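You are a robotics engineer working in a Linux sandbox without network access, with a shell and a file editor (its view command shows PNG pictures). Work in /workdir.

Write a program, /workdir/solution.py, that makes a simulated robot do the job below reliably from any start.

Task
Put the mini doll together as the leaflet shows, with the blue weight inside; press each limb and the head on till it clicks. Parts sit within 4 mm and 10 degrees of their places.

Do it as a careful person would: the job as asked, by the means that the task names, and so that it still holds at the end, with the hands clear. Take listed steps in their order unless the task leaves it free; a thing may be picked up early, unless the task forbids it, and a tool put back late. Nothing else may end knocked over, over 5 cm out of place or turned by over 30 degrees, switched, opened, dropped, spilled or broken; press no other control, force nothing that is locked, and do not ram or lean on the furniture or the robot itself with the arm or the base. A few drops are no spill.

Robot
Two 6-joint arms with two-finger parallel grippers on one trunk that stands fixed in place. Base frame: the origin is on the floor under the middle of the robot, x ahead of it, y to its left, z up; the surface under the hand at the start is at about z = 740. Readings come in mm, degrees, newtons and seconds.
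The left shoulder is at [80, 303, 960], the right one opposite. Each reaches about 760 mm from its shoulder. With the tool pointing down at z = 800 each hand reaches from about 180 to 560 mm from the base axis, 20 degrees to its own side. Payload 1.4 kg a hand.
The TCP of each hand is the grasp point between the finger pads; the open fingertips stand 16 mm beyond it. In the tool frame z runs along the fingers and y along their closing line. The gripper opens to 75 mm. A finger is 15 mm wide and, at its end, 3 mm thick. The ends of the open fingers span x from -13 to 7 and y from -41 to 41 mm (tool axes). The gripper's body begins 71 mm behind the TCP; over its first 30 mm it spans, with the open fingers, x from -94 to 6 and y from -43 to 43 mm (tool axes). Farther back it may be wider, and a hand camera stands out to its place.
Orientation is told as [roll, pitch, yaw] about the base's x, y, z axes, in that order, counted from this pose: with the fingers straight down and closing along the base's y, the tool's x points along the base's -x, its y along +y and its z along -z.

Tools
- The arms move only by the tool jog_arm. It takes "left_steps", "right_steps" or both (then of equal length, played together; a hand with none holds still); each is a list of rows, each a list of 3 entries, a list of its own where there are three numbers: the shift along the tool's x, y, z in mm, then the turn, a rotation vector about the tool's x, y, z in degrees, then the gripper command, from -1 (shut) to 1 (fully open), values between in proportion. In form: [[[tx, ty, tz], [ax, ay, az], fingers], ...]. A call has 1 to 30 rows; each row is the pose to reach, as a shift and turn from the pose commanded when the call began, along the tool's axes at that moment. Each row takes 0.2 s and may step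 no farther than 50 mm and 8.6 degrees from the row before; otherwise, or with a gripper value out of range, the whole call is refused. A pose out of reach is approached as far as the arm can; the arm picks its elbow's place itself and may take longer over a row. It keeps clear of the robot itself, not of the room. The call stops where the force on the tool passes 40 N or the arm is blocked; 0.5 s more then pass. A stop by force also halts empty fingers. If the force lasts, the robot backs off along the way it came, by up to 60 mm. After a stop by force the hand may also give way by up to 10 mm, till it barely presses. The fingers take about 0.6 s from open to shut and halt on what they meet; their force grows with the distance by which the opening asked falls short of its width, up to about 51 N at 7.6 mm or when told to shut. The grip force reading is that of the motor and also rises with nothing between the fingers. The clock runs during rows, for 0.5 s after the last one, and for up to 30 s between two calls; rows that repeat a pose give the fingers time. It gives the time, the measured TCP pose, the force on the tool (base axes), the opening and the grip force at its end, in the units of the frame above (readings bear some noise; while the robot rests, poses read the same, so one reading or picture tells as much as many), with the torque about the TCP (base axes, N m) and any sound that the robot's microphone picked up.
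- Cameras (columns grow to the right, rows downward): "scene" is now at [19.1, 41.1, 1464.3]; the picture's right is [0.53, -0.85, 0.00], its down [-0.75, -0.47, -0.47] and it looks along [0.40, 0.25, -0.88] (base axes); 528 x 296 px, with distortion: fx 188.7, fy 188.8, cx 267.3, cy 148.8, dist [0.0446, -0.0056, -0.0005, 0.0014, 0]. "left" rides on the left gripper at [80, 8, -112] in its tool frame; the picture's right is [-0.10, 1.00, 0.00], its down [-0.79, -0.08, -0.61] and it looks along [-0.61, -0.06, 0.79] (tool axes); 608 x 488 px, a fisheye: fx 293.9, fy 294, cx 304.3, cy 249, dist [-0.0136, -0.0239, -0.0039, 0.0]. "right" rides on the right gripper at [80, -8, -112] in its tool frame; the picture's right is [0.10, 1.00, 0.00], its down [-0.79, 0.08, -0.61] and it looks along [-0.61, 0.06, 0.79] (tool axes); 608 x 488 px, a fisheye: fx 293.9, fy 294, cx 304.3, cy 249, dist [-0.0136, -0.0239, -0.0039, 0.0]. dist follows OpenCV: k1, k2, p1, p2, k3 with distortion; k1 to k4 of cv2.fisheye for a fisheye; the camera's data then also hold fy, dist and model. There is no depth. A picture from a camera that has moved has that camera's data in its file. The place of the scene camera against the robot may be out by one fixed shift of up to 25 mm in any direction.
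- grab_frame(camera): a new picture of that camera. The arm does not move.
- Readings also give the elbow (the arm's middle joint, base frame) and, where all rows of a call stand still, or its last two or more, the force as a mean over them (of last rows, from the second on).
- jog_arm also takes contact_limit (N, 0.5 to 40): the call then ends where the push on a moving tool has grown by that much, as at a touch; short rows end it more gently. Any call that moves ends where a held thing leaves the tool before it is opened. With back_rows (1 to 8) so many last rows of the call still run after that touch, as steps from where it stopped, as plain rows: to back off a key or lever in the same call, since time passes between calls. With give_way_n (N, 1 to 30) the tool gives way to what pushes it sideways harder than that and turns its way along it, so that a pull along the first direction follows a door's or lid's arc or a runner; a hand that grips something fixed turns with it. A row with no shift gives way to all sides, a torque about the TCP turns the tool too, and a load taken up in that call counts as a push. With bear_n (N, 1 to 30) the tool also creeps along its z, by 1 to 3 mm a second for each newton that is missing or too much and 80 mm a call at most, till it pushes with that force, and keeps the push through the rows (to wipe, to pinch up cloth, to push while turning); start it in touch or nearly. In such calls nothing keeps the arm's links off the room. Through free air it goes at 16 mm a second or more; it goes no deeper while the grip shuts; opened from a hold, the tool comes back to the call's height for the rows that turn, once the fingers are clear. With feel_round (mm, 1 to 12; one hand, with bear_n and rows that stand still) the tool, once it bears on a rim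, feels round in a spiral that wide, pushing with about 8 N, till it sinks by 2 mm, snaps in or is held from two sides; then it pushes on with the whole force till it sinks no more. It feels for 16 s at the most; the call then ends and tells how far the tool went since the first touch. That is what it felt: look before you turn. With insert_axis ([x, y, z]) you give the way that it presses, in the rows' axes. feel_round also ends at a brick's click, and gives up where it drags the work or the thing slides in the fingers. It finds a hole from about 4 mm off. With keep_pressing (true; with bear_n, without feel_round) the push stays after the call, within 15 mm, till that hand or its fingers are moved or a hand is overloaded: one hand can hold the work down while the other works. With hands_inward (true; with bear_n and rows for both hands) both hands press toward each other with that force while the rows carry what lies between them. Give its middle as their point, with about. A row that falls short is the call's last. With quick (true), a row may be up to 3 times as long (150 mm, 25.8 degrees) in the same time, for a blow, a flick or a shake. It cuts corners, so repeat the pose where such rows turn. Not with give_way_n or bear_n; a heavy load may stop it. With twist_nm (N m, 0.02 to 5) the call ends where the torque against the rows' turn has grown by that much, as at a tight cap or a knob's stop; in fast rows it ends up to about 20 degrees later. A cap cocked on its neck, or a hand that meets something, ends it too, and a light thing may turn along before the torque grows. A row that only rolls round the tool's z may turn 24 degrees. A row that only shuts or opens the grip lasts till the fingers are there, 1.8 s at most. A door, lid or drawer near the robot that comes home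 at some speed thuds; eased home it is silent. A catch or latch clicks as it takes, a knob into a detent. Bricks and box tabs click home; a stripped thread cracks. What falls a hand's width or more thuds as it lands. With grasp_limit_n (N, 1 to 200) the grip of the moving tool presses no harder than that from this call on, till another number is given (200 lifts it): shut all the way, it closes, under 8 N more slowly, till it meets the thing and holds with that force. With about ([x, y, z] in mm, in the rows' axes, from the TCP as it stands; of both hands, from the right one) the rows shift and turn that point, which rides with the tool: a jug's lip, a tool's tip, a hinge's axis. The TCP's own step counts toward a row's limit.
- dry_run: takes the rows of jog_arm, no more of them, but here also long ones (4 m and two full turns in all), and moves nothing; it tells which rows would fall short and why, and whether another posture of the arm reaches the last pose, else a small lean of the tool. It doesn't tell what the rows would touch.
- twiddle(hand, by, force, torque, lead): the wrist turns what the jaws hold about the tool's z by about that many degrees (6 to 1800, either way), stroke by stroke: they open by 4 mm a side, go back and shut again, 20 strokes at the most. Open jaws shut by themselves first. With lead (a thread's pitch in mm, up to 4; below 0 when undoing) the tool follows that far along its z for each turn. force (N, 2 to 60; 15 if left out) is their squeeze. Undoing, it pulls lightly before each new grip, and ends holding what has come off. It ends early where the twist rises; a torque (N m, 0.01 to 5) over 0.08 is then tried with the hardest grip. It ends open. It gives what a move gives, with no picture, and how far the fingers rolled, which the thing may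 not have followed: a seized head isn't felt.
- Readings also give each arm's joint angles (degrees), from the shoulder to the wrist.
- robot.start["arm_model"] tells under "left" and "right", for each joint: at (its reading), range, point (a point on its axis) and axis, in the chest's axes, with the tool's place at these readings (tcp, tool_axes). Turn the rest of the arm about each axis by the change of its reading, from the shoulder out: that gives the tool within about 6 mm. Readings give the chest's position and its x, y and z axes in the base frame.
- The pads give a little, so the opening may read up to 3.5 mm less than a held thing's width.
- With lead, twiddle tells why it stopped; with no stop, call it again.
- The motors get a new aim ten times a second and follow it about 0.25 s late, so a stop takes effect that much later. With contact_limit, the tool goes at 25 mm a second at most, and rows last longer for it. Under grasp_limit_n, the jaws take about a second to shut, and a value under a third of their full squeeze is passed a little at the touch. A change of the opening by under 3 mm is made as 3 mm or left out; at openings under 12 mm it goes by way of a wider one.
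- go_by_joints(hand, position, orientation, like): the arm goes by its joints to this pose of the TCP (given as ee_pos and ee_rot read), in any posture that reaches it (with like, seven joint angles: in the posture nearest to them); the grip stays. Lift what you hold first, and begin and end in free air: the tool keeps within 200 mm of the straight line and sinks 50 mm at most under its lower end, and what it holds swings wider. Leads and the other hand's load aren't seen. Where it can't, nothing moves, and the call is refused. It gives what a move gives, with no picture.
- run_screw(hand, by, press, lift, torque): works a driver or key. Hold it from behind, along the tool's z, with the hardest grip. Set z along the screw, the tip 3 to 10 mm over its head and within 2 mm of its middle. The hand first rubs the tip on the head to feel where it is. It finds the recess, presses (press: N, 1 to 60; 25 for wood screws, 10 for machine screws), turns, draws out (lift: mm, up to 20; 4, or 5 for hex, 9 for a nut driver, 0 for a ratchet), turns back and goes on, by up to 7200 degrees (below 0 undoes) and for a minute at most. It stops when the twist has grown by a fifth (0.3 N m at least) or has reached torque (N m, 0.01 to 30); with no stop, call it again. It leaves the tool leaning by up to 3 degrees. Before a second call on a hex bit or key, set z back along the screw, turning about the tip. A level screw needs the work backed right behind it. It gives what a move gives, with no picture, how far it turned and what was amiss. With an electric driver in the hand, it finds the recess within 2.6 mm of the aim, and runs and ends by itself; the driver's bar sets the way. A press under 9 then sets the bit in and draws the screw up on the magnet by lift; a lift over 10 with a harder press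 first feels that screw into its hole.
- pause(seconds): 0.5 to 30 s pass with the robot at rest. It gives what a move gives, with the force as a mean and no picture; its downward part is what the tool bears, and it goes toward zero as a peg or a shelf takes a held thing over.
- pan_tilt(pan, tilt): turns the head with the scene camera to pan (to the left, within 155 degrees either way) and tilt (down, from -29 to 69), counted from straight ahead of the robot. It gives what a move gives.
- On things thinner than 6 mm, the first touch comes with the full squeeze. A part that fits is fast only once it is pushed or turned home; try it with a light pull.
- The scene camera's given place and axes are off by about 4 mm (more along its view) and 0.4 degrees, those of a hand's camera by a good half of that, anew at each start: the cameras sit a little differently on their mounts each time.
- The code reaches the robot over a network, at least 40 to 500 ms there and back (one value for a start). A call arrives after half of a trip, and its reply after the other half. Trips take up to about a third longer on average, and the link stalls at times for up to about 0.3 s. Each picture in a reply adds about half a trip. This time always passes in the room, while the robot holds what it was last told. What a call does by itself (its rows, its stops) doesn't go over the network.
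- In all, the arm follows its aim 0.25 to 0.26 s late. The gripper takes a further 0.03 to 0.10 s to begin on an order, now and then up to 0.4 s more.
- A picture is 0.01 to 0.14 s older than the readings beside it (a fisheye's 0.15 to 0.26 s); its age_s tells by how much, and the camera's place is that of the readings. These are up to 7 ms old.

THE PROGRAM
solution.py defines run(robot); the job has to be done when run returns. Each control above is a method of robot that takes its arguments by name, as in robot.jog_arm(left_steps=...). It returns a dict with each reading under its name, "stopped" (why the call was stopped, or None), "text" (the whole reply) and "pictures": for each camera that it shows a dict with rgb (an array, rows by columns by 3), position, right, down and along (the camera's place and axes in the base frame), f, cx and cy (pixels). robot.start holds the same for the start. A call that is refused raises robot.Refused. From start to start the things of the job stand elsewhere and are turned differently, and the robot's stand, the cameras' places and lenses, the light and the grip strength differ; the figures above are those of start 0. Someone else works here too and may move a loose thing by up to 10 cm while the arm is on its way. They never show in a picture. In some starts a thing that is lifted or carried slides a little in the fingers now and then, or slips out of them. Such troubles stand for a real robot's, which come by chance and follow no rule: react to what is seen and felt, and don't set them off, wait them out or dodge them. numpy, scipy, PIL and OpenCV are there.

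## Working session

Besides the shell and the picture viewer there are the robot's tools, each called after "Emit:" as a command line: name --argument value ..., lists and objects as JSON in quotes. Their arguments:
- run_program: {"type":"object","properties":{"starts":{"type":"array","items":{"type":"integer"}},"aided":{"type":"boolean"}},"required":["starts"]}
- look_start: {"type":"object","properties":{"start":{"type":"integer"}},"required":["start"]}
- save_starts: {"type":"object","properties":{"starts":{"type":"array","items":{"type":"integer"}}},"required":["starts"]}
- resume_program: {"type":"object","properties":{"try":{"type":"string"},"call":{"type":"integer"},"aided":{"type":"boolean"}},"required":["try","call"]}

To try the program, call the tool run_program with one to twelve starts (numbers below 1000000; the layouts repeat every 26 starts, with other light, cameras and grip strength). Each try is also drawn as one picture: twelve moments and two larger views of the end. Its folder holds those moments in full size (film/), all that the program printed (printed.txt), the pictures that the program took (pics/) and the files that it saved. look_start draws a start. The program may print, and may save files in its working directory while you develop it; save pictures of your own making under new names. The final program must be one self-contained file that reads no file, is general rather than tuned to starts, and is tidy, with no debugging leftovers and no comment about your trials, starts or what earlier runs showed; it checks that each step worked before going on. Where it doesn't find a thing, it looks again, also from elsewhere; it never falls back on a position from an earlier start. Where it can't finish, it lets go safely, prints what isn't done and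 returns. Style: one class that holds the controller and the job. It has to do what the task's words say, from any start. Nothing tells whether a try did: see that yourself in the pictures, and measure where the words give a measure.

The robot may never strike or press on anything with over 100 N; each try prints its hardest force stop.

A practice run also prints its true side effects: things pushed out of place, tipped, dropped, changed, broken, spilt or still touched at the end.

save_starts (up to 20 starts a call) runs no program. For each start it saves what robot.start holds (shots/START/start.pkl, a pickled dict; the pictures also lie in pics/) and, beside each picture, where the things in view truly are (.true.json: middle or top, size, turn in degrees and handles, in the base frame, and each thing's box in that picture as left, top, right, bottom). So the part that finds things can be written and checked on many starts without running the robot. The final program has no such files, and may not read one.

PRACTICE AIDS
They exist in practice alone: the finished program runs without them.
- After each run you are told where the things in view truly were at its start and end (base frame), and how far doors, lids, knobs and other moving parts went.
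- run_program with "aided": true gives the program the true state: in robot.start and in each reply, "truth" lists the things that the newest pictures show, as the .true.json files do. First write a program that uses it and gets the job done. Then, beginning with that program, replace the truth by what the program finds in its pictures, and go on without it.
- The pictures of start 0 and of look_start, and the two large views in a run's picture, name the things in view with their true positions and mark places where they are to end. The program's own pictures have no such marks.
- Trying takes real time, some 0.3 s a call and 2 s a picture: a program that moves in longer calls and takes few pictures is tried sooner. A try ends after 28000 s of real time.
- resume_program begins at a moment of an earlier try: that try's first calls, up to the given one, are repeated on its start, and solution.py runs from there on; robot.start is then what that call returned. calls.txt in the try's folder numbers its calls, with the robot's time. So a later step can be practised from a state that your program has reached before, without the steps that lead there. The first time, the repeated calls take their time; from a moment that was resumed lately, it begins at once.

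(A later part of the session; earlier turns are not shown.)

```bash
cd /workdir; cat src/k_core.py
```

```text
# ------------------------------------------------------------------- the job

KINDS = ("torso", "head", "weight", "leg", "leg", "left arm", "right arm", "soother")
STATES = 36 + 6 * len(KINDS)
SLACK = np.array([1.3] * 3 + [0.35] * 3)       # what joint offsets leave unexplained of a hand's pose
PLAY = np.array([0.3] * 3 + [0.9] * 3)         # of the joints, as their load changes
HOVER = 85                  # height from which a hand comes down on its work
RELEASE = 11                # the weight is let go so far above its seat
MOVE_COST = {"leg": 2.5, "torso": 1.5}      # against 1 for moving any other part
SURVEY = [(210, 510, 10, 55), (340, 300, 8, 0), (340, 90, 14, -25), (450, 60, 28, -20), (460, 300, 20, 0)]
SCATTER = np.array([0.08, 0.15, 0.25, 0.25, 0.12, 0.1])    # of a joint's rest after a small move
JOINT_SETS = [np.flatnonzero(k >> np.arange(6) & 1) for k in range(1, 64)]


class Setback(Exception):
    """A step did not go as planned and has to be planned anew."""


class DollMaker:
    """Keeps one Kalman estimate of the arms' errors and the parts' poses, and works by it."""

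    def __init__(self, robot):
        self.robot = robot
        self.models = build_models()
        self.covariance = np.zeros((STATES, STATES))
        self.parts = [Record(kind=kind, model=self.models[kind], slot=slice(36 + 6 * i, 42 + 6 * i), pose=None,
                             parent=None, fit=None, last_seen=None, told_from=np.inf, firm=True, moves=0, index=i) for i, kind in enumerate(KINDS)]
        self.torso, self.head, self.weight = self.parts[:3]
        self.soother = self.parts[-1]
        self.hands = [Record(name=name, slot=slice(18 * i, 18 * i + 18), q=None, offsets=np.zeros(6),
                             slack=np.eye(4), asked=OPEN, bias=np.zeros(6), band=DEAD_BAND.copy(),
                             table=None, adrift=True, parked=False, wide=OPEN, way_out=None, index=i) for i, name in enumerate(SIDE)]
        self.jobs, self.done, self.shots, self.site, self.depth, self.clicked = list_jobs(), [], [], None, 0, False
        self.random, self.setbacks, self.shaken = np.random.default_rng(0), 0, False
        self.room = map_room([], np.zeros((0, 4)))
        self.note(robot.start)
        for hand in self.hands:
            hand.command = forward(hand.name, hand.q)
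            hand.mount = inverse(hand.command) @ camera_pose(robot.start["pictures"][hand.name])
            self.covariance[hand.slot, hand.slot] = np.diag(
                np.r_[0.9, 0.5, 0.5, 4, 2.8, 2.8, SLACK, [1.6] * 3, [0.25] * 3] ** 2)

    def other(self, hand):
        return self.hands[1 - hand.index]

    def held(self, hand):
        return next((part for part in self.parts if part.parent is hand), None)

    # -------------------------------------------------------------- estimate

    def note(self, reply):
        """Takes in the readings of a reply; the farther an arm went, the less is known of its slack."""
        for hand in self.hands:
            if hand.name + "_ee_pos" not in reply:
                continue
            roll, pitch, yaw = reply[hand.name + "_ee_rot"]
            q = backward(hand.name, shift(reply[hand.name + "_ee_pos"])
                         @ turn(2, yaw) @ turn(1, pitch) @ turn(0, roll) @ DOWN)
            if hand.q is not None:
                kept = np.exp(-norm(q - hand.q) / 120)
                k = np.arange(6, 12) + hand.slot.start
                hand.slack = pose_of(kept * twist_of(hand.slack))
                self.covariance[k] *= kept
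                self.covariance[:, k] *= kept
                self.covariance[k, k] += (1 - kept ** 2) * SLACK ** 2
            hand.q = q
            hand.opening = reply[hand.name + "_grip_width"]
            hand.force = np.array(reply[hand.name + "_contact_force"])
        self.clicked |= "snap" in reply.get("text", "") or "click" in reply.get("text", "")
        return reply

    def locate(self, thing, camera=False):
        """Pose of a hand, its camera or a part, and how it moves with the estimate."""
        if thing is None:
            return np.eye(4), np.zeros((6, STATES))
        if hasattr(thing, "kind"):
            pose, moves = self.locate(thing.parent)
            pose = pose @ thing.pose
            moves[:, thing.slot] += adjoint(pose)
            return pose, moves
        tool, moves = self.where(thing), np.zeros((6, STATES))
        pose = tool @ thing.mount if camera else tool
        moves[:, thing.slot] = np.hstack([self.axes(thing), adjoint(tool), adjoint(pose) * camera])
        moves[:3, thing.slot.start + 3] += LEVER
        return pose, moves

    def base(self, hand):
        return shift(LEVER * hand.offsets[3])

    def axes(self, hand):
        return adjoint(self.base(hand)) @ joint_twists(hand.name, hand.q + hand.offsets)

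    def tool_at(self, hand, q):
        """Where the tool truly is at these readings."""
        return self.base(hand) @ forward(hand.name, q + hand.offsets) @ hand.slack

    def joints_for(self, hand, tool):
        """The readings at which the tool truly has this pose."""
        return backward(hand.name, inverse(self.base(hand)) @ tool @ inverse(hand.slack)) - hand.offsets

    def where(self, thing):
        if thing is None:
            return np.eye(4)
        if hasattr(thing, "kind"):
            return self.where(thing.parent) @ thing.pose
        return self.tool_at(thing, thing.q)

    def update(self, moves, information, gradient):
        """Kalman step for a measure that depends on the estimate by moves; gives the measure's change."""
        cross = self.covariance @ moves.T
        gain = cross @ np.linalg.inv(np.eye(len(moves)) + information @ moves @ cross)
        step = -gain @ gradient
        self.covariance -= gain @ information @ cross.T
        self.covariance = (self.covariance + self.covariance.T) / 2
        for hand in self.hands:
            offsets, slack, mount = step[hand.slot].reshape(3, 6)
            hand.offsets = hand.offsets + offsets
            hand.slack, hand.mount = hand.slack @ pose_of(slack), hand.mount @ pose_of(mount)
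        for part in self.known():
            part.pose = part.pose @ pose_of(step[part.slot])
        return moves @ step

    def root(self, part):
        """The part on which this one sits, if any, that sits on no other."""
        return self.root(part.parent) if part.parent in self.parts else part

    def family(self, part):
        """The part and all that sits on it."""
        return [part] + [rider for p in self.parts if p.parent is part for rider in self.family(p)]

    def within(self, part, base):
        return np.eye(4) if part is base else self.within(part.parent, base) @ part.pose

    def known(self):
        return [part for part in self.parts if self.root(part).pose is not None]

    def whole_model(self, part):
        """The part's model with the looks and the bulk of all that sits on it."""
        members = [(p.model, self.within(p, part)) for p in self.family(part) if p is part or p is not self.weight]
        whole = Record(**vars(part.model))
        whole.cloud = np.vstack([apply(pose, m.cloud) for m, pose in members])
        whole.cloud_normal = np.vstack([m.cloud_normal @ pose[:3, :3].T for m, pose in members])
        whole.cloud_colour = np.concatenate([m.cloud_colour for m, _ in members])
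        whole.hull = np.vstack([apply(pose, m.hull) for m, pose in members])
        whole.balls = np.vstack([moved_balls(pose, m.balls) for m, pose in members])
        return whole

    def forget(self, part):
        part.last_seen, part.parent, part.pose = apply(self.where(part), part.model.middle), None, None

    def loosen(self, part, mm, degrees):
        """The part may have moved by about so much (numbers, or triples in its own axes).

        Between the fingers it moves mostly along the pads and round their closing line.
        """
        lever, spread = adjoint(shift(part.model.middle)), np.r_[np.broadcast_to(mm, 3), np.broadcast_to(degrees, 3)]
        if part.parent in self.hands:
            lever, spread = adjoint(inverse(part.pose) @ shift(HOLDS[part.kind][1])), spread * (1, 0.5, 1, 0.5, 1, 0.5)
        self.covariance[part.slot, part.slot] += lever @ np.diag(spread ** 2.0) @ lever.T

    def assume(self, part, parent, pose, mm, degrees):
        """Starts the estimate of a part anew."""
        part.parent, part.pose = parent, pose
        self.covariance[part.slot] = self.covariance[:, part.slot] = 0
        self.loosen(part, mm, degrees)

    def hand_over(self, part, parent):
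        """From now on the part rides with this hand or part, or with none."""
        (pose, moves), (base, base_moves) = self.locate(part), self.locate(parent)
        change = np.eye(STATES)
        change[part.slot] = adjoint(inverse(pose)) @ (moves - base_moves)
        self.covariance = change @ self.covariance @ change.T
        part.parent, part.pose = parent, inverse(base) @ pose

    def put_on_table(self, part):
        """Tells the estimate that the part rests on the table: in its usual way, or else on its lowest point."""
        for _ in range(2):
            pose, moves = self.locate(part)
            foot = pose @ inverse(REST[part.kind])
            spread = np.array([0.4, *[3.0 if part.kind[-3:] in ("leg", "arm") else 0.4] * 2])
            if foot[2, 2] < np.cos(22 * RAD):
                hull = apply(pose, self.whole_model(part).hull)
                foot, spread = shift(hull[hull[:, 2].argmin()]), np.array([1, np.inf, np.inf])
            misfit = np.array([foot[2, 3] - TABLE, -foot[1, 2] / RAD, foot[0, 2] / RAD])
            information = np.diag(1 / spread ** 2)
            self.update((adjoint(shift(-foot[:3, 3])) @ moves)[2:5], information, information @ misfit)

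    def put_in_fingers(self, hand, part):
        """Tells the estimate that the shut fingers have drawn the part into their middle and along their pads."""
        _, pinch, _, lines = HOLDS[part.kind]
        (tool, tool_moves), (pose, moves) = self.locate(hand), self.locate(part)
        point, direction, _ = min(lines, key=lambda line: norm(apply(pose, line[0]) - apply(tool, pinch)))
        point, direction, across = apply(pose, point), pose[:3, :3] @ direction, tool[:3, 1]
        self.loosen(part, 1 + 3 * np.abs(across @ pose[:3, :3]), 4)
        slope = np.array([[*across, 0, 0, 0], [0, 0, 0, *np.cross(direction, across)]])
        misfit = np.array([across @ (point - tool[:3, 3]), across @ direction / RAD])
        information = np.diag(1 / (np.array([0.5, 1]) + np.array([0.02, 0.06]) * hand.opening) ** 2)
        self.update(slope @ adjoint(shift(-point)) @ (moves - tool_moves), information, information @ misfit)

    # --------------------------------------------------------------- looking

    def snapshot(self, hand):
        picture = self.note(self.robot.grab_frame(camera=hand.name))["pictures"][hand.name]
        colour = table_colour(picture["rgb"])
        if colour is not None:
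            hand.table = colour if hand.table is None else 0.6 * hand.table + 0.4 * colour
        view = make_view(picture, hand.table if hand.table is not None else np.array([100, 120, 100.0]))
        view.hand = hand
        return view

    def camera(self, hand):
        return self.where(hand) @ hand.mount

    def surroundings(self, view, part):
        """The other parts and the hands in the frame of this view's camera, and what rides with the part."""
        to_camera = inverse(self.camera(view.hand))
        family = self.family(part)
        return Record(parts=[(p.model, to_camera @ self.where(p)) for p in self.known() if p not in family],
                      riders=[(p.model, self.within(p, part)) for p in family[1:]],
                      hulls=[planes @ inverse(to_camera @ self.where(hand)) for hand in self.hands
                             for planes in hand_hulls(hand.opening)])

    def expectation(self, view, part):
        """Pose of the part in the camera frame; how its twist about its middle moves with the estimate, and spreads."""
        (camera, camera_moves), (pose, moves) = self.locate(view.hand, camera=True), self.locate(part)
        pose = inverse(camera) @ pose
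        middle = apply(pose, part.model.middle)
        moves = adjoint(inverse(camera @ shift(middle))) @ (moves - camera_moves)
        spread = moves @ self.covariance @ moves.T + np.diag([0.3] * 3 + [0.5] * 3) ** 2
        turning = np.trace(spread[3:, 3:]) * (0.6 * part.model.radius * RAD) ** 2
        return Record(pose=pose, middle=middle, moves=moves, spread=spread,
                      wobble=np.sqrt(np.trace(spread[:3, :3]) + turning))

    def match(self, view, part, expected, needed):
        """Best fit of the part around where it is expected; several starts where that is unsure."""
        reach = np.clip(1.5 * expected.wobble * FOCAL / norm(expected.middle), 5, 30)
        reaches = [r for r in (30, 20, 13, 8, 5, 3, 2, 2) if r <= reach]
        around = self.surroundings(view, part)
        random = np.random.default_rng(0)
        best = None
        for k in range(int(reach / 5 + needed * (2 + min(expected.wobble, 25)))):
            start = about(expected.middle, random.multivariate_normal(np.zeros(6), expected.spread) * (k > 0))
            fit = fit_part(view, part.model, expected.pose, expected.spread, around, start @ expected.pose,
                           reaches[-6:] if k % 2 else reaches)
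            fit.merit = fit.match * min(1, fit.shown / 40) - 0.004 * fit.oddness
            if best is None or fit.merit > best.merit:
                best = fit
            if best.match > 0.85 - 0.01 * k and best.shown > 50 and best.oddness < 20:
                break
        best.good = best.match > 0.55 and best.matched > min(25, part.model.radius) and best.oddness < 45
        return best

    def absorb(self, view, part, fit):
        """Updates the estimate with a fit, allowing for what is wrong in models and lenses."""
        expected = self.expectation(view, part)
        middle = apply(fit.pose, part.model.middle)
        doubt = np.diag([0.1] * 3 + [0.3] * 3) ** 2
        doubt[:3, :3] += 0.004 ** 2 * np.outer(middle, middle)
        damping = np.linalg.inv(np.eye(6) + fit.information @ doubt)
        information, away = damping @ fit.information, twist_about(middle, expected.pose @ inverse(fit.pose))
        away += self.update(expected.moves, information, damping @ fit.gradient + information @ away)
        part.pose = inverse(self.where(part.parent)) @ self.camera(view.hand) @ about(middle, away) @ fit.pose

    def bare(self, view, part, expected):
        """Whether the picture shows the table where the part should be."""
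        points = apply(expected.pose, part.model.cloud[:200])
        uv = project(view, points)
        shows = in_picture(view, uv) & (cast_on_hulls(self.surroundings(view, part).hulls, unit(points)) > norm(points))
        return expected.wobble < 8 and (shows * sample(view.ground, uv)).mean() > 0.6

    def track(self, view, wanted, wobble):
        """Refines the known parts in the picture, nearest first; forgets a loose one that has left its place."""
        eye = self.camera(view.hand)[:3, 3]
        for part in sorted(self.known(), key=lambda p: norm(self.where(p)[:3, 3] - eye) / p.model.radius):
            expected, needed = self.expectation(view, part), part in wanted
            shows = norm(expected.middle) < 520 and in_picture(view, project(view, expected.middle), 10)
            if part.fit is None and (needed or shows) and (part.parent or expected.wobble < wobble):
                part.fit = self.match(view, part, expected, needed)
                if part.fit.good:
                    self.absorb(view, part, part.fit)
                elif part.parent is None and self.bare(view, part, expected):
                    self.forget(part)

    def recognise(self, view, patch, colour, any_way):
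        """Kind and fit of the part that a patch shows best."""
        camera, best = self.camera(view.hand), Record(merit=0.0)
        for kind in {part.kind for part in self.parts if part.parent is None and part.model.colour == colour}:
            part = min((p for p in self.parts if p.kind == kind and p.parent is None), key=lambda p: p.pose is not None)
            fallen = part.pose is None and (any_way or part.last_seen is not None)
            around, model = self.surroundings(view, part), self.whole_model(part)
            around.parts = []
            ways = ways_to_lie(kind, model, fallen)
            fit = identify(view, camera, model, ways, patch, around, 4 if fallen or any_way or part.index < 2 else 1)
            fit.kind, fit.good = kind, True
            best = fit if fit.merit > best.merit else best
        return best

    def discover(self, view, any_way):
        """Tells what the patches are that no well-known part explains."""
        sought = []
        for part in self.parts:
            if part.parent is None and part.pose is None:
                sought.append(part)
            elif part.parent is None:
                expected = self.expectation(view, part)
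                doubtful = not part.fit.good if part.fit else expected.wobble >= 12
                if part in (self.torso, self.head) and part.fit and part.told_from > 250:
                    doubtful |= norm(expected.middle) < 1.1 * part.told_from
                if doubtful and in_picture(view, project(view, expected.middle), 10):
                    sought.append(part)
        if not sought:
            return
        taken = np.zeros(view.ground.shape, np.uint8)
        for part in self.known():
            if self.root(part) not in sought:
                points = apply(self.expectation(view, part).pose, part.model.cloud[:1200])
                for uv, depth in zip(project(view, points).astype(int).tolist(), norm(points)):
                    cv2.circle(taken, uv, int(1.5 + 500 / depth), 1, -1)
        fits = [self.recognise(view, patch, colour, any_way) for colour in {part.model.colour for part in sought}
                for patch in patches(view, colour, taken > 0)]
        for fit in sorted([fit for fit in fits if fit.merit > 0.76], key=lambda f: (f.kind == "leg", -f.merit)):
            choices = [(self.misfit(view, part, fit), part.index) for part in sought if part.kind == fit.kind]
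            if choices and min(choices)[0] < np.inf:
                part = self.parts[min(choices)[1]]
                sought.remove(part)
                self.accept(view, part, fit, anew=min(choices)[0] >= 30)

    def misfit(self, view, part, fit):
        """How ill a newly seen thing fits the part: under 30 it is the part at its place."""
        if part.pose is None:
            return 1000.0
        expected = self.expectation(view, part)
        if part.kind in ROUND:
            fit.pose = fit.pose @ turn(2, azimuth((inverse(fit.pose) @ expected.pose)[:3, 0]))
        away = twist_about(expected.middle, fit.pose @ inverse(expected.pose))
        spread = expected.spread + np.diag([2.0] * 3 + [5.0] * 3) ** 2
        spread[:3, :3] += 0.04 ** 2 * np.outer(expected.middle, expected.middle)
        odd = away @ np.linalg.solve(spread, away)
        if odd < 30:
            return odd
        if norm(away[:3]) > 140 or (part.fit and part.fit.good and part.fit.match > fit.match):
            return np.inf
        return 30 + norm(away[:3]) * (1 + 30 * (part.kind == "leg"))

    def accept(self, view, part, fit, anew):
        """Takes a recognised thing into the estimate."""
        if anew:
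            self.assume(part, None, self.camera(view.hand) @ fit.pose, 60, 5 if part.kind in ROUND else 25)
        if anew or not (part.fit and part.fit.good):
            self.absorb(view, part, fit)
        if anew:
            self.put_on_table(part)
            self.shaken |= part is self.torso
        distance = norm(apply(fit.pose, part.model.middle))
        part.fit, part.told_from = fit, distance if anew else min(distance, part.told_from)

    def look(self, hand, *wanted, any_way=False):
        """Takes a picture and takes in every part in it; tells whether the wanted parts were seen."""
        view = hand.view = self.snapshot(hand)
        for part in self.parts:
            part.fit = None
        self.track(view, wanted, 12)
        self.discover(view, any_way)
        self.track(view, wanted, np.inf)
        return all(part.fit and part.fit.good for part in wanted)

    # ---------------------------------------------------------------- moving

    def play(self, plans, **options):
        """Commands rows of joint angles, given as (hand, rows); False where the robot stopped by itself."""
        count = max(len(rows) for _, rows in plans)
        paths = [np.clip(np.vstack([backward(hand.name, hand.command), rows] + [rows[-1:]] * (count - len(rows))),
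                         JOINT_LOW + 0.5, JOINT_HIGH - 0.5) for hand, rows in plans]
        while True:
            poses = [forward(hand.name, path) for (hand, _), path in zip(plans, paths)]
            steps = np.array([[twist_of(m) for m in inverse(p[:-1]) @ p[1:]] for p in poses])
            long = np.flatnonzero(((norm(steps[..., :3]) > 46) | (norm(steps[..., 3:]) > 8)).any(0))
            if not len(long):
                break
            paths = [np.insert(path, long + 1, (path[long] + path[long + 1]) / 2, 0) for path in paths]
        for first in range(1, len(paths[0]), 30):
            steps = {}
            for (hand, _), path in zip(plans, poses):
                twists = [twist_of(m) for m in inverse(hand.command) @ path[first:first + 30]]
                steps[hand.name + "_steps"] = [[t[:3].tolist(), t[3:].tolist(), float(2 * hand.asked / OPEN - 1)]
                                               for t in twists]
                hand.command = path[first:first + 30][-1]
            reply = self.note(self.robot.jog_arm(**steps, **options))
            if reply["stopped"] or "out of reach" in reply["text"]:
                for hand, _ in plans:
                    hand.command, hand.adrift = forward(hand.name, hand.q), True
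                return False
        return True

    def follow(self, hand, path, learn=True, extra=0.0):
        """Moves along a path of readings, leading each joint by its friction; in free air, learns the lag."""
        moving = np.diff(np.vstack([hand.q, path]), axis=0)
        way = np.where(np.abs(moving) > 0.01, np.sign(moving), 0)
        band = hand.band + [0, 0.5 * abs(np.sin(path[-1, 1] * RAD)), 0, 0, 0, 0]
        rows = path + hand.bias + way * (band + extra)
        done = self.play([(hand, np.vstack([rows, rows[-1:], rows[-1:]]))])
        if done and learn and hand.adrift:
            hand.command = forward(hand.name, backward(hand.name, hand.command) + 0.7 * (hand.q - path[-1]))
        elif done and learn:
            short = np.clip(path[-1] - hand.q, -0.5, 0.5) * np.abs(way[-1])
            hand.bias = np.clip(hand.bias + 0.15 * short, -0.6, 0.6)
            hand.band = np.clip(hand.band + 0.08 * way[-1] * short, 0.1, 1.0)
        return done

    def slide(self, hand, *goals, step=12.0, learn=True):
        """Moves the tool in straight lines through these poses."""
        poses = [self.where(hand)]
        for goal in goals:
            way = twist_of(inverse(poses[-1]) @ goal)
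            poses += list(between(poses[-1], goal, int(max(norm(way[:3]), 3 * norm(way[3:])) / step) + 1))
        return self.follow(hand, self.joints_for(hand, np.array(poses[1:])), learn)

    def settle(self, hand, goal, within, point=(0, 0, 0), loose=None, tries=14):
        """Nudges the tool till this point of it is within so much of the goal, less strictly along loose."""
        weights = np.diag([1, 1, 1, 0.35, 0.35, 0.35])
        if loose is not None:
            weights[:3, :3] -= 0.6 * np.outer(loose, loose)
        extra, last = np.zeros(6), np.zeros(6)
        for _ in range(tries):
            tool = self.where(hand)
            centre = apply(tool, point)
            miss = weights @ twist_about(centre, goal @ inverse(tool))
            if norm(miss) < within:
                return True
            moves = weights @ adjoint(shift(-centre)) @ self.axes(hand)
            scatter = (norm(moves.T) * SCATTER) ** 2
            best = np.inf
            for used in JOINT_SETS:
                trial = np.zeros(6)
                trial[used] = np.linalg.lstsq(moves[:, used], miss, rcond=1e-3)[0]
                cost = norm(miss - moves @ trial) ** 2 + 0.25 * scatter[used].sum()
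                if cost < best:
                    best, step = cost, trial
            before, extra = hand.q, extra * (step * last > 0)
            if not self.follow(hand, before + step * np.array([[0.3], [0.7], [1]]), False, extra - 0.1):
                break
            last = step
            extra = np.clip(extra + np.sign(step) * (before + step - hand.q), -0.2, 0.6)
        return False

    def anchor(self, hand, q):
        """Goes to these readings by joints, which also makes the commanded pose known exactly."""
        tool = forward(hand.name, q)
        r = tool @ DOWN
        angles = np.array([np.arctan2(r[2, 1], r[2, 2]), -np.arcsin(r[2, 0]), np.arctan2(r[1, 0], r[0, 0])]) / RAD
        try:
            self.note(self.robot.go_by_joints(hand=hand.name, position=tool[:3, 3].tolist(),
                                              orientation=angles.tolist(), like=np.insert(q, 2, 0).tolist()))
        except self.robot.Refused:
            return
        hand.command, hand.bias, hand.adrift = tool, np.zeros(6), False

    def set_grip(self, hand, opening, **options):
        hand.asked, hand.wide = opening, opening or hand.asked or hand.wide
        return self.play([(hand, np.array([backward(hand.name, hand.command)] * 4))], **options)

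    def strain(self, hand, force, point):
        """By how much the command has to lead the joints for the soft arm to put this force on a point."""
        moves = adjoint(shift(-point)) @ self.axes(hand)
        return moves[:3].T @ force / RAD / 1000 / STIFFNESS

    def slacken(self, hand, share):
        """A change of load shifts the play in the joints, which the readings don't show."""
        k = slice(hand.slot.start + 6, hand.slot.start + 12)
        play = adjoint(inverse(self.where(hand))) @ self.axes(hand) * PLAY
        self.covariance[k, k] += share ** 2 * (play @ play.T + np.diag(0.5 * SLACK) ** 2)
```

```bash
cd /workdir; cat src/l_room.py src/m_plan.py
```

```text
    # ------------------------------------------------------- keeping clear

    def refresh_map(self):
        """Draws the room anew from the survey's pictures, with what is known of the arms by now."""
        shots = [(self.tool_at(hand, q) @ hand.mount, view) for hand, q, view, _ in self.shots]
        balls = [moved_balls(pose, part.model.balls) for part, pose in self.shots[-1][3]]
        self.room = map_room(shots, np.vstack(balls + [np.zeros((0, 4))]))

    def body(self, hand, tools, opening):
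        """Balls of the hand and its arm at these tool poses."""
        arm = arm_balls(hand.name, self.joints_for(hand, tools) + hand.offsets) + np.r_[self.base(hand)[:3, 3], 0]
        return np.concatenate([moved_balls(tools, hand_balls(opening)), arm], -2)

    def gaps(self, balls, absent=()):
        """For sets of balls, a hand's first: what is left beyond safe margins to the room, and the gap to each part."""
        centres, radii = balls[..., :3], balls[..., 3]
        index = np.arange(balls.shape[-2])
        table = centres[..., 2] - radii - TABLE - np.select([index < FINGERS, index < HAND], [1, 4], -np.inf)
        tall = np.maximum(on_map(self.room.tall, centres), centres[..., 2] - TALL) - radii - 10
        mounts = np.hypot(centres[..., 0] - 60, np.abs(centres[..., 1]) - 300) - 70 - radii
        stand = np.minimum(box_gap(np.maximum(centres, STAND[0] * UP - 1000 * (1 - UP)), STAND) - radii - 6,
                           np.where(centres[..., 2] < 1000, mounts, np.inf))
        room = np.minimum(np.minimum(table, tall), np.where(radii < 40, stand, np.inf)).min(-1)
        parts = np.full(room.shape + (len(self.parts),), np.inf)
        for part in self.known():
            if part not in absent:
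                parts[..., part.index] = ball_gaps(balls, moved_balls(self.where(part), part.model.balls), True).min(-1)
        return room, parts

    def assess(self, hand, tools, opening, close=(), absent=(), margin=3):
        """Cost of having the hand at these poses, infinite where it can't be there, and which parts are in its way.

        The hand is meant to come near the close parts; the absent ones will be gone by then.
        """
        shape, tools = tools.shape[:-2], tools.reshape(-1, 4, 4)
        cost, blocked = np.full(len(tools), np.inf), np.zeros((len(tools), len(self.parts)), bool)
        spare = joint_margin(self.joints_for(hand, tools))
        usable = np.flatnonzero(spare > margin)
        usable = usable[joint_margin(self.joints_for(hand, raised(tools[usable], HOVER))) > 2]
        near = np.isin(np.arange(len(self.parts)), [part.index for part in close])
        for k in np.array_split(usable, len(usable) // 500 + 1):
            room, parts = self.gaps(self.body(hand, tools[k], opening), absent)
            blocked[k] = (parts < 7) & ~near
            tight = np.clip(1 - parts / np.where(near, 6, 22), 0, 1) * ~blocked[k]
            cost[k] = 0.5 * np.clip(1 - spare[k] / 22, 0, 1) ** 2 + 0.4 * (tight ** 2).sum(1)
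            cost[k[(room < 0) | (parts[:, near] < 1).any(1)]] = np.inf
        return cost.reshape(shape), blocked.reshape(shape + (len(self.parts),))

    def fits(self, hand, tools, opening, absent):
        """Whether the hand can go to these poses, with nothing to spare."""
        room, parts = self.gaps(self.body(hand, tools, opening), absent)
        return min(room.min() + 3, parts.min() + 1, joint_margin(self.joints_for(hand, tools)).min()) > 0

    def clearance(self, hand, path):
        """Least gap at each step of a path of readings, for the arm and what it holds."""
        tools, load, other = self.tool_at(hand, path), self.held(hand), self.other(hand)
        balls, floor = self.body(hand, tools, hand.opening if load else hand.asked), np.full(len(path), np.inf)
        if load:
            model = self.whole_model(load)
            balls = np.concatenate([balls, moved_balls(tools @ load.pose, model.balls)], 1)
            floor = apply(tools @ load.pose, model.hull)[..., 2].min(1) - TABLE
        room, parts = self.gaps(balls, self.family(load) if load else ())
        arms = arm_gaps(balls, self.body(other, self.where(other), other.opening)) - 10
        return np.min([room, floor, arms, parts.min(1)], 0)

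    def route(self, hand, goal):
        """A path of readings to the goal: up, across by joints, perhaps with the arm drawn in, and down."""
        start, best = self.where(hand), (-np.inf, None)
        ends = self.clearance(hand, self.joints_for(hand, np.array([start, goal])))
        shoulder = np.array([60, 300 * SIDE[hand.name], 1030])
        swings = azimuth(apply(np.array([start, goal]), -WRIST_TO_TCP) - shoulder)
        drawn_in = tool_pose(shoulder + apply(turn(2, swings), (250, 0, 0)), 8, swings)
        for via in ([], self.joints_for(hand, drawn_in), self.joints_for(hand, self.home(hand)[None])):
            for level in max(start[2, 3], goal[2, 3]) + np.array([-300, -60, 0, 30, 60, 100, 150, 210]):
                rises = []
                for pose in (start, goal):
                    rise = self.joints_for(hand, raised(pose, np.arange(0, max(level - pose[2, 3], 0) + 15, 15)))
                    rises.append(rise[:max(1, np.cumprod(joint_margin(rise) > 1).sum())])
                corners = [rises[0][-1], *via, rises[1][-1]]
                across = np.vstack([np.linspace(a, b, int(np.abs(b - a).max() / 2) + 2)
                                    for a, b in zip(corners, corners[1:])])
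                path = np.vstack([rises[0], across, rises[1][::-1]])
                gone, left = (norm(self.tool_at(hand, path)[:, :3, 3] - pose[:3, 3]) for pose in (start, goal))
                needed = np.minimum(22, np.minimum(ends[0] - 4 + 0.2 * gone, ends[1] - 4 + 0.2 * left))
                gaps = self.clearance(hand, path)
                spare = (gaps - needed).min() - 100 * (gaps.min() < min(ends.min(), 4) - 4)
                path = np.vstack([rises[0][2::2], across[::3], across[-1:], rises[1][::2][::-1]])
                if spare > 0:
                    return path
                best = max(best, (spare, path), key=lambda choice: choice[0])
        if best[0] < -100:
            raise Setback("no free way for the %s hand" % hand.name)
        return best[1]

    def travel(self, hand, goal):
        hand.parked = False
        self.check(hand, self.follow(hand, self.route(hand, goal)))
        if hand.adrift:
            self.anchor(hand, self.joints_for(hand, goal))

    def check(self, hand, done):
        """After a move: has the hand kept what it held, and did it get there?"""
        load = self.held(hand)
        if load and hand.opening < 3:
            self.forget(load)
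            raise Setback("the %s slipped out" % load.kind)
        if not done:
            raise Setback("the %s hand was stopped" % hand.name)

    def home(self, hand):
        side = SIDE[hand.name]
        return tool_pose((300, 390 * side, 1030), 8, 20 * side)

    def park(self, hand):
        if not hand.parked:
            self.travel(hand, self.home(hand))
            hand.parked = True

    def viewpoint(self, hand, points, distance, slope, avoid=None, opposite=None):
        """Cost and pose of the best free view of some points, from so far off and so many degrees from above.

        It keeps away from the balls to avoid, and looks across the line of sight that is given as opposite.
        """
        leans, headings, point = np.arange(-24, 65, 8), np.arange(0, 360, 10), points[0]
        offs = np.array([(80 - d * np.sin(a * RAD), y * d, d * np.cos(a * RAD) - 112)
                         for d in distance * np.array([1, 1.3, 1.8]) for a in (2, 16) for y in (-0.4, 0, 0.4)])
        tools = (tool_pose(point, leans[:, None], headings).reshape(-1, 1, 4, 4) @ shift(-offs)).reshape(-1, 4, 4)
        uv = project(hand.view, apply(inverse(tools @ hand.mount), points))
        tools = tools[(in_picture(hand.view, uv, 35) & (uv[..., 1] < 225)).all(1)]
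        spare = joint_margin(self.joints_for(hand, tools))
        tools = tools[spare > 5]
        sight = point - (tools @ hand.mount)[:, :3, 3]
        cost = ((np.arccos(-unit(sight)[:, 2]) / RAD - slope) / 30) ** 2 + 1.5 * (norm(sight) / distance - 1)
        cost += 0.3 * np.abs(apply(inverse(tools), point)[:, 1]) / distance + np.clip(1 - spare[spare > 5] / 20, 0, 1)
        if opposite is not None:
            cost += 2 * (unit(sight[:, :2]) @ unit(opposite[:2])) ** 2
        for k in np.array_split(np.argsort(cost), len(cost) // 200 + 1):
            balls = self.body(hand, tools[k], OPEN)
            room, parts = self.gaps(balls)
            free = (room > 8) & (parts.min(1) > 22)
            if avoid is not None:
                rays = point - sight[k, None] * np.linspace(0.15, 0.9, 14)[:, None]
                free &= arm_gaps(balls, avoid, True) > 40 + 8 * min(self.setbacks, 5)
                rays = np.dstack([rays, np.zeros(rays.shape[:2])])
                free &= ball_gaps(rays, avoid).min(1) > 12
                free &= ball_gaps(rays, moved_balls(self.where(self.torso), self.whole_model(self.torso).balls)).min(1) > 4
            if free.any():
                return cost[k][free][0], tools[k][free][0]
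        return np.inf, None

    # ---------------------------------------------------------------- finding

    def missing(self):
        return [part for part in self.parts if part.parent is None and part.pose is None]

    def survey(self):
        """Looks over the table from high up with both hands, and maps it."""
        for hand in self.hands:
            self.anchor(hand, hand.q)
            self.check(hand, self.slide(hand, raised(self.where(hand), max(1000 - self.where(hand)[2, 3], 1)), step=30))
        for hand in sorted(self.hands, key=lambda h: SIDE[h.name] * self.where(h)[1, 3]):
            self.park(hand)
        for hand in self.hands:
            side = SIDE[hand.name]
            for x, y, tilt, heading in SURVEY:
                self.travel(hand, tool_pose((x, y * side, 1030), tilt, heading * side))
                self.look(hand)
                self.shots.append((hand, hand.q, hand.view, []))
            self.park(hand)
        self.shots[-1][3].extend((part, self.where(part)) for part in self.known())
        self.refresh_map()

    def visit(self, points, distance, slope, *wanted, any_way=False):
        """Looks at some points with the free hand that has the better view."""
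        views = [self.viewpoint(hand, points, distance, slope) + (hand,) for hand in self.hands if not self.held(hand)]
        _, tool, hand = min(views, key=lambda view: view[0] + 0.3 * view[2].parked)
        if tool is None:
            return False
        self.park(self.other(hand))
        self.travel(hand, tool)
        return self.look(hand, *wanted, any_way=any_way)

    def search(self, *wanted):
        """Looks down on one spot of the table after another till these parts are found."""
        spots = MAP[4::16, 4::16][self.room.flat[4::16, 4::16]]
        spots = spots[np.minimum(*(norm(spots[:, :2] - (60, y)) for y in (300, -300))) < 760]
        for slope, any_way in ((15, False), (35, True)):
            lost = [part for part in wanted if part.pose is None]
            hints = [part.last_seen * (1, 1, 0) + (0, 0, TABLE) for part in lost if part.last_seen is not None]
            centre = np.mean(hints or [self.where(p)[:3, 3] for p in self.known()] or [(450, 0, TABLE)], 0)
            for spot in hints + sorted(spots, key=lambda s: norm(s - centre))[:6 if hints and not any_way else 16]:
                self.visit(spot[None], 290, slope, any_way=any_way or bool(hints))
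                if all(part.pose is not None for part in wanted):
                    return True
        return False

    # --------------------------------------------------------------- planning

    def loose(self):
        return [part for part in self.known() if part.parent not in self.parts and part is not self.torso]

    def carried(self):
        return next((part for part in self.parts if part.parent in self.hands), None)

    def move_cost(self, part):
        """Moving a part costs the more, the more often that was tried for the job at hand."""
        return MOVE_COST.get(part.kind, 1.0) + 0.3 * len(self.family(part)[2:]) + 1.2 * part.moves

    def bother(self, blocked):
        """What it costs to clear these parts away."""
        return blocked @ [self.move_cost(self.root(part)) for part in self.parts]

    def gone_by(self, job):
        """The parts that no longer lie about when the job is done."""
        earlier = {other.kind for other in self.jobs if other.rank < job.rank}
        return [part for part in self.loose() if part.kind in earlier or part.kind == job.kind != "leg"]

    def rate_sites(self, sites):
        """For poses of the doll: what the remaining jobs cost there, and the tool poses that they need."""
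        doll = self.family(self.torso)
        total, in_way = np.zeros(len(sites)), np.zeros((len(sites), len(self.parts)), bool)
        legs, lanes, rows, due = [], [], np.arange(len(sites)), 5
        for job in self.jobs:
            absent, ways = doll + self.gone_by(job), []
            for hand in self.hands:
                roles = [(hand, lane_of(job, job.samples), HOLDS[job.kind][0])]
                if job.holds is not None:
                    roles.append((self.other(hand), job.holds[None, [17, 18, 22]], OPEN))
                way = Record(cost=0, blocked=False, tools=[])
                for worker, tools, opening in roles:
                    tools = sites[:, None, None] @ tools
                    cost, blocked = self.assess(worker, tools, opening, absent=absent, margin=8)
                    cost, blocked = cost.max(1), blocked.any(1)
                    k = (cost + self.bother(blocked)).argmin(1)
                    way.cost, way.blocked = way.cost + cost[rows, k], way.blocked | blocked[rows, k]
                    way.tools.append(tools[rows, 0, k])
                ways.append(way)
            first = np.less(*(way.cost + self.bother(way.blocked) for way in ways))[:, None]
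            cost = np.where(first[:, 0], ways[0].cost, ways[1].cost)
            blocked = np.where(first, ways[0].blocked, ways[1].blocked)
            lanes += [np.where(first[..., None], *tools) for tools in zip(*(way.tools for way in ways))]
            total += np.minimum(cost, 2.5)
            if job.rank == max(1, self.jobs[0].rank):
                due = np.minimum(due, cost)
            if job.kind == "leg":
                legs.append(blocked[:, 3:5].sum(1))
                blocked[:, 3:5] = False
            in_way |= blocked
        if len(legs) == 2:
            total += MOVE_COST["leg"] * (np.minimum(*legs) > 1)
        return total + due + self.bother(in_way), np.stack(lanes, 1)

    def stations(self, part, poses, keep_free=None):
        """Cost of having the part lie at these poses; infinite off the bare table, or too near other things."""
        balls = moved_balls(poses, self.whole_model(part).balls)
        others = [moved_balls(self.where(p), p.model.balls) for p in self.known() if p not in self.family(part)]
        gap = ball_gaps(balls * (1, 1, 0, 1), np.vstack(others + [(0, 0, 0, 0)]) * (1, 1, 0, 1)).min(1)
        edge = (on_map(self.room.edge, balls) - balls[..., 3]).min(1)
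        cost = 0.4 * np.clip(1 - gap / 50, 0, 1) + 0.4 * np.clip(1 - edge / 60, 0, 1)
        cost[(gap < 18) | (edge < 22)] = np.inf
        if keep_free is not None:
            k = np.flatnonzero(cost < np.inf)
            cost[k[ball_gaps(balls[k] * (1, 1, -1, 1), keep_free * (1, 1, -1, 1), True).min(1) < 16]] += 3
        return cost

    def picks(self, part):
        """The ways to take the part where it lies: for each hand and grasp the cost and what is in the way."""
        if part.parent in self.hands:
            return Record(tools=inverse(part.pose)[None], firm=np.array([part.firm]),
                          cost=np.array([[0 if hand is part.parent else np.inf] for hand in self.hands]),
                          blocked=np.zeros((2, 1, len(self.parts)), bool))
        pose = self.where(part)
        grasps = grasps_of(part.kind, part.model, pose)
        rated = [self.assess(hand, pose @ grasps.tools, HOLDS[part.kind][0], self.family(part)) for hand in self.hands]
        cost, grasps.blocked = (np.array(x) for x in zip(*rated))
        grasps.cost = cost + grasps.cost
        return grasps

    def uses(self, job, part, grasps):
        """The ways to bring the part to its seat by these grasps: for each hand and grasp, cost, seat and hindrances."""
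        doll, site = self.family(self.torso), self.where(self.torso)
        tools = shift(job.out * (RELEASE if part is self.weight else 0)) @ job.seats @ grasps.tools[:, None]
        liking = 0.5 * ((tilt_of(tools) - job.tilts[1]) / 24) ** 2 + 0.5 * tools[..., 2, 1] ** 2
        fit = grasps.firm[:, None] & (tilt_of(tools) > job.tilts[0])
        absent = [part] + self.gone_by(job)
        result = Record(cost=[], blocked=[], seat=[])
        for hand in self.hands:
            cost, blocked = np.full(fit.shape, np.inf), np.zeros(fit.shape + (len(self.parts),), bool)
            rated = self.assess(hand, site @ lane_of(job, tools[fit]), HOLDS[job.kind][0], doll, absent, 6)
            cost[fit], blocked[fit] = rated[0].max(0) + liking[fit], rated[1].any(0)
            if job.holds is not None:
                holding, in_way = self.assess(self.other(hand), site @ job.holds, OPEN, doll, absent, 6)
                k = (holding + self.bother(in_way)).argmin()
                cost, blocked = cost + holding[k], blocked | in_way[k]
            rows, seat = np.arange(len(cost)), (cost + self.bother(blocked)).argmin(1)
            for column, values in zip(vars(result).values(), (cost[rows, seat], blocked[rows, seat], seat)):
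                column.append(values)
        return Record(**{name: np.array(column) for name, column in vars(result).items()})

    def best_grasps(self, cost, count):
        """Hands and indices of the cheapest grasps, shuffled a little for variety."""
        order = np.argsort(cost + 0.5 * self.random.random(cost.shape), None)[:count]
        return [(self.hands[h], k) for h, k in zip(*np.unravel_index(order, cost.shape)) if cost[h, k] < np.inf]

    def reachable(self, part, poses, grasps, cost, count):
        """For poses of the part: the least cost of one of these grasps there, and its number among those given back."""
        choices = self.best_grasps(cost, count)
        table = np.full((len(poses), max(len(choices), 1)), np.inf)
        for column, (hand, k) in enumerate(choices):
            there, blocked = self.assess(hand, poses @ grasps[k], HOLDS[part.kind][0], absent=self.family(part))
            table[:, column] = cost[hand.index, k] + there + (100 if part.parent else 2) * self.bother(blocked)
        return table.min(1), table.argmin(1), choices

    def move(self, part, poses, cost, worth=np.inf):
        """Moves the part to the best of these poses that one grasp allows, or first clears the way for that.

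        Does nothing, and tells so, where that would cost more than it is worth.
        """
        grasps = self.picks(part)
        order = np.argsort(cost)[:900]
        poses, cost = poses[order][cost[order] < np.inf], cost[order][cost[order] < np.inf]
        landings, awkward = landings_of(part.kind, self.whole_model(part).hull, grasps.tools, self.where(part))
        awkward = awkward + grasps.cost + 2 * self.bother(grasps.blocked)
        carry, column, choices = self.reachable(part, poses, landings, awkward, 70)
        total = cost + carry + norm(poses[:, :3, 3] - self.where(part)[:3, 3]) / 1500
        if not (total < worth).any():
            return False
        hand, k = choices[column[total.argmin()]]
        station = poses[total.argmin()] @ landings[k] @ inverse(grasps.tools[k])
        lanes = np.array([self.where(part), station]) @ grasps.tools[k]
        in_way = self.assess(hand, lanes, HOLDS[part.kind][0], absent=self.family(part))[1].any(0)
        if in_way.any() and not part.parent:
            balls = moved_balls(lanes, hand_balls(OPEN)).reshape(-1, 4)
            self.clear_away(self.parts[in_way.argmax()], np.vstack([balls, moved_balls(station, part.model.balls)]))
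        else:
            part.firm, part.moves = grasps.firm[k], part.moves + 1
            self.pick(hand, part, grasps.tools[k])
            self.put_down(hand, part, station)
        return True

    def places(self, part, count):
        """Poses at which the part could lie in its usual way within reach, drawn by chance."""
        cells = MAP[(self.room.edge > 30) & (MAP[..., 0] < 680) & (np.abs(MAP[..., 1]) < 480)]
        cells = cells[self.random.integers(len(cells), size=count)] + self.random.uniform(-5, 5, (count, 3)) * (1, 1, 0)
        return shift(cells) @ turn(2, self.random.uniform(0, 360, count)) @ REST[part.kind]

    def restage(self, part, keep_free=None, weight=1.0):
        """Lays the part where it can be taken as its job needs, or at least nearer to that."""
        poses = self.places(part, 2500)
        cost = self.stations(part, poses, keep_free)
        poses, cost = poses[cost < np.inf], cost[cost < np.inf]
        grasps = grasps_of(part.kind, part.model, raised(REST[part.kind], TABLE))
        uses = np.min([self.uses(job, part, grasps).cost for job in self.jobs if job.kind == part.kind], 0)
        later = self.reachable(part, poses, grasps.tools, uses - min(uses.min(), 9), 8)[0]
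        middling = norm(poses[:, :2, 3] - (420, 0)) / 200
        if not self.move(part, poses, cost + np.minimum(weight * later, weight * 2 + middling + part.moves)):
            raise Setback("no way to move the %s" % part.kind)

    def clear_away(self, part, keep_free):
        """Moves a part out of these balls, and out of the way of the jobs to come."""
        self.depth += 1
        part = self.root(part)
        if self.depth > 4:
            raise Setback("the %s is in the way" % part.kind)
        if part is self.torso:
            return self.place_doll(np.inf, keep_free)
        site = self.where(self.torso) if self.site is None else self.site
        lanes = moved_balls(self.rate_sites(site[None])[1][0], hand_balls(OPEN)[::2]).reshape(-1, 4)
        self.restage(part, np.vstack([keep_free, lanes, moved_balls(site, self.footprint())]), 0.5)

    def footprint(self):
        """Balls of the whole doll in the torso's frame."""
        return np.vstack([self.whole_model(self.torso).balls]
                         + [moved_balls(job.seats[0], self.models[job.kind].balls) for job in self.jobs])

    def rate_doll(self, sites):
        feet = moved_balls(sites, self.footprint())
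        edge = (on_map(self.room.edge, feet) - feet[..., 3]).min(1)
        crowd = self.gaps(feet, self.family(self.torso) + [self.weight])[1] < 6
        return self.rate_sites(sites)[0] + np.clip((15 - edge) / 10, 0, 5) + 0.5 * crowd.sum(1)

    def place_doll(self, worth, keep_free=None):
        """Moves the doll to where the remaining jobs cost least, if that is less than it is worth."""
        sites = self.places(self.torso, 7000)
        sites = sites[joint_margin(backward("left", tool_pose(sites[:, :3, 3] + 100 * UP, 50, -20))) > 0]
        sites = sites[joint_margin(backward("right", tool_pose(sites[:, :3, 3] + 100 * UP, 50, 20))) > 0]
        cost = self.stations(self.torso, sites, keep_free)
        sites, cost = sites[cost < np.inf][:1500], cost[cost < np.inf][:1500]
        cost += self.rate_doll(sites)
        self.site = sites[cost.argmin()]
        by_stages = cost.min() + self.move_cost(self.torso) + 0.1 * cost + 0.5
        moved = self.move(self.torso, sites, np.minimum(cost, by_stages), worth)
        self.site = None
        if not moved and worth == np.inf:
            raise Setback("no way to move the doll")
        return moved

    def options(self, part, direct):
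        """The best way to do each job that is due with this part, as it lies or after laying it elsewhere."""
        grasps = self.picks(part) if direct else grasps_of(part.kind, part.model, raised(REST[part.kind], TABLE))
        for job in self.jobs:
            if job.rank == self.jobs[0].rank and job.kind == part.kind:
                uses = self.uses(job, part, grasps)
                blocked = uses.blocked | (grasps.blocked if direct else False)
                cost = uses.cost + self.bother(blocked) + (grasps.cost if direct else self.move_cost(part) + 0.7)
                cost += 0.2 * self.setbacks * self.random.random(cost.shape)
                h, k = np.unravel_index(cost.argmin(), cost.shape)
                yield Record(cost=cost[h, k], job=job, part=part, hand=self.hands[h], direct=direct,
                             grasp=grasps.tools[k], seat=job.seats[uses.seat[h, k]], blocked=blocked[h, k])

    def prepare(self):
        """The next job with its part, hand, grasp and seat; or None after a move that makes one easier."""
        self.depth, load, site = 0, self.carried(), self.where(self.torso)
        self.refresh_map()
        upright = site[2, 2] > 0.95 and load is not self.torso
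        due = {job.kind for job in self.jobs if job.rank == self.jobs[0].rank}
        plans = [plan for part in self.loose() if part.kind in due and upright and load in (None, part)
                 for direct in (True, False) for plan in self.options(part, direct)]
        best = min(plans, key=lambda plan: plan.cost, default=Record(cost=np.inf))
        ready = best.cost < np.inf and best.direct and not best.blocked.any()
        if load not in (None, self.torso) and not (ready and self.setbacks < 3):
            self.restage(load)
        elif best.cost == np.inf:
            self.place_doll(np.inf)
        elif not load and (best.cost > 3 or not self.done) and self.place_doll(
                self.rate_doll(site[None])[0] + max(best.cost - 4, 0) - self.move_cost(self.torso)):
            pass
        elif best.blocked.any():
            lanes = np.array([site @ best.seat] + [self.where(best.part)] * best.direct) @ best.grasp
            self.clear_away(self.parts[best.blocked.argmax()], moved_balls(lanes, hand_balls(OPEN)).reshape(-1, 4))
        elif not best.direct:
            self.restage(best.part)
        else:
            return best
        return None
```

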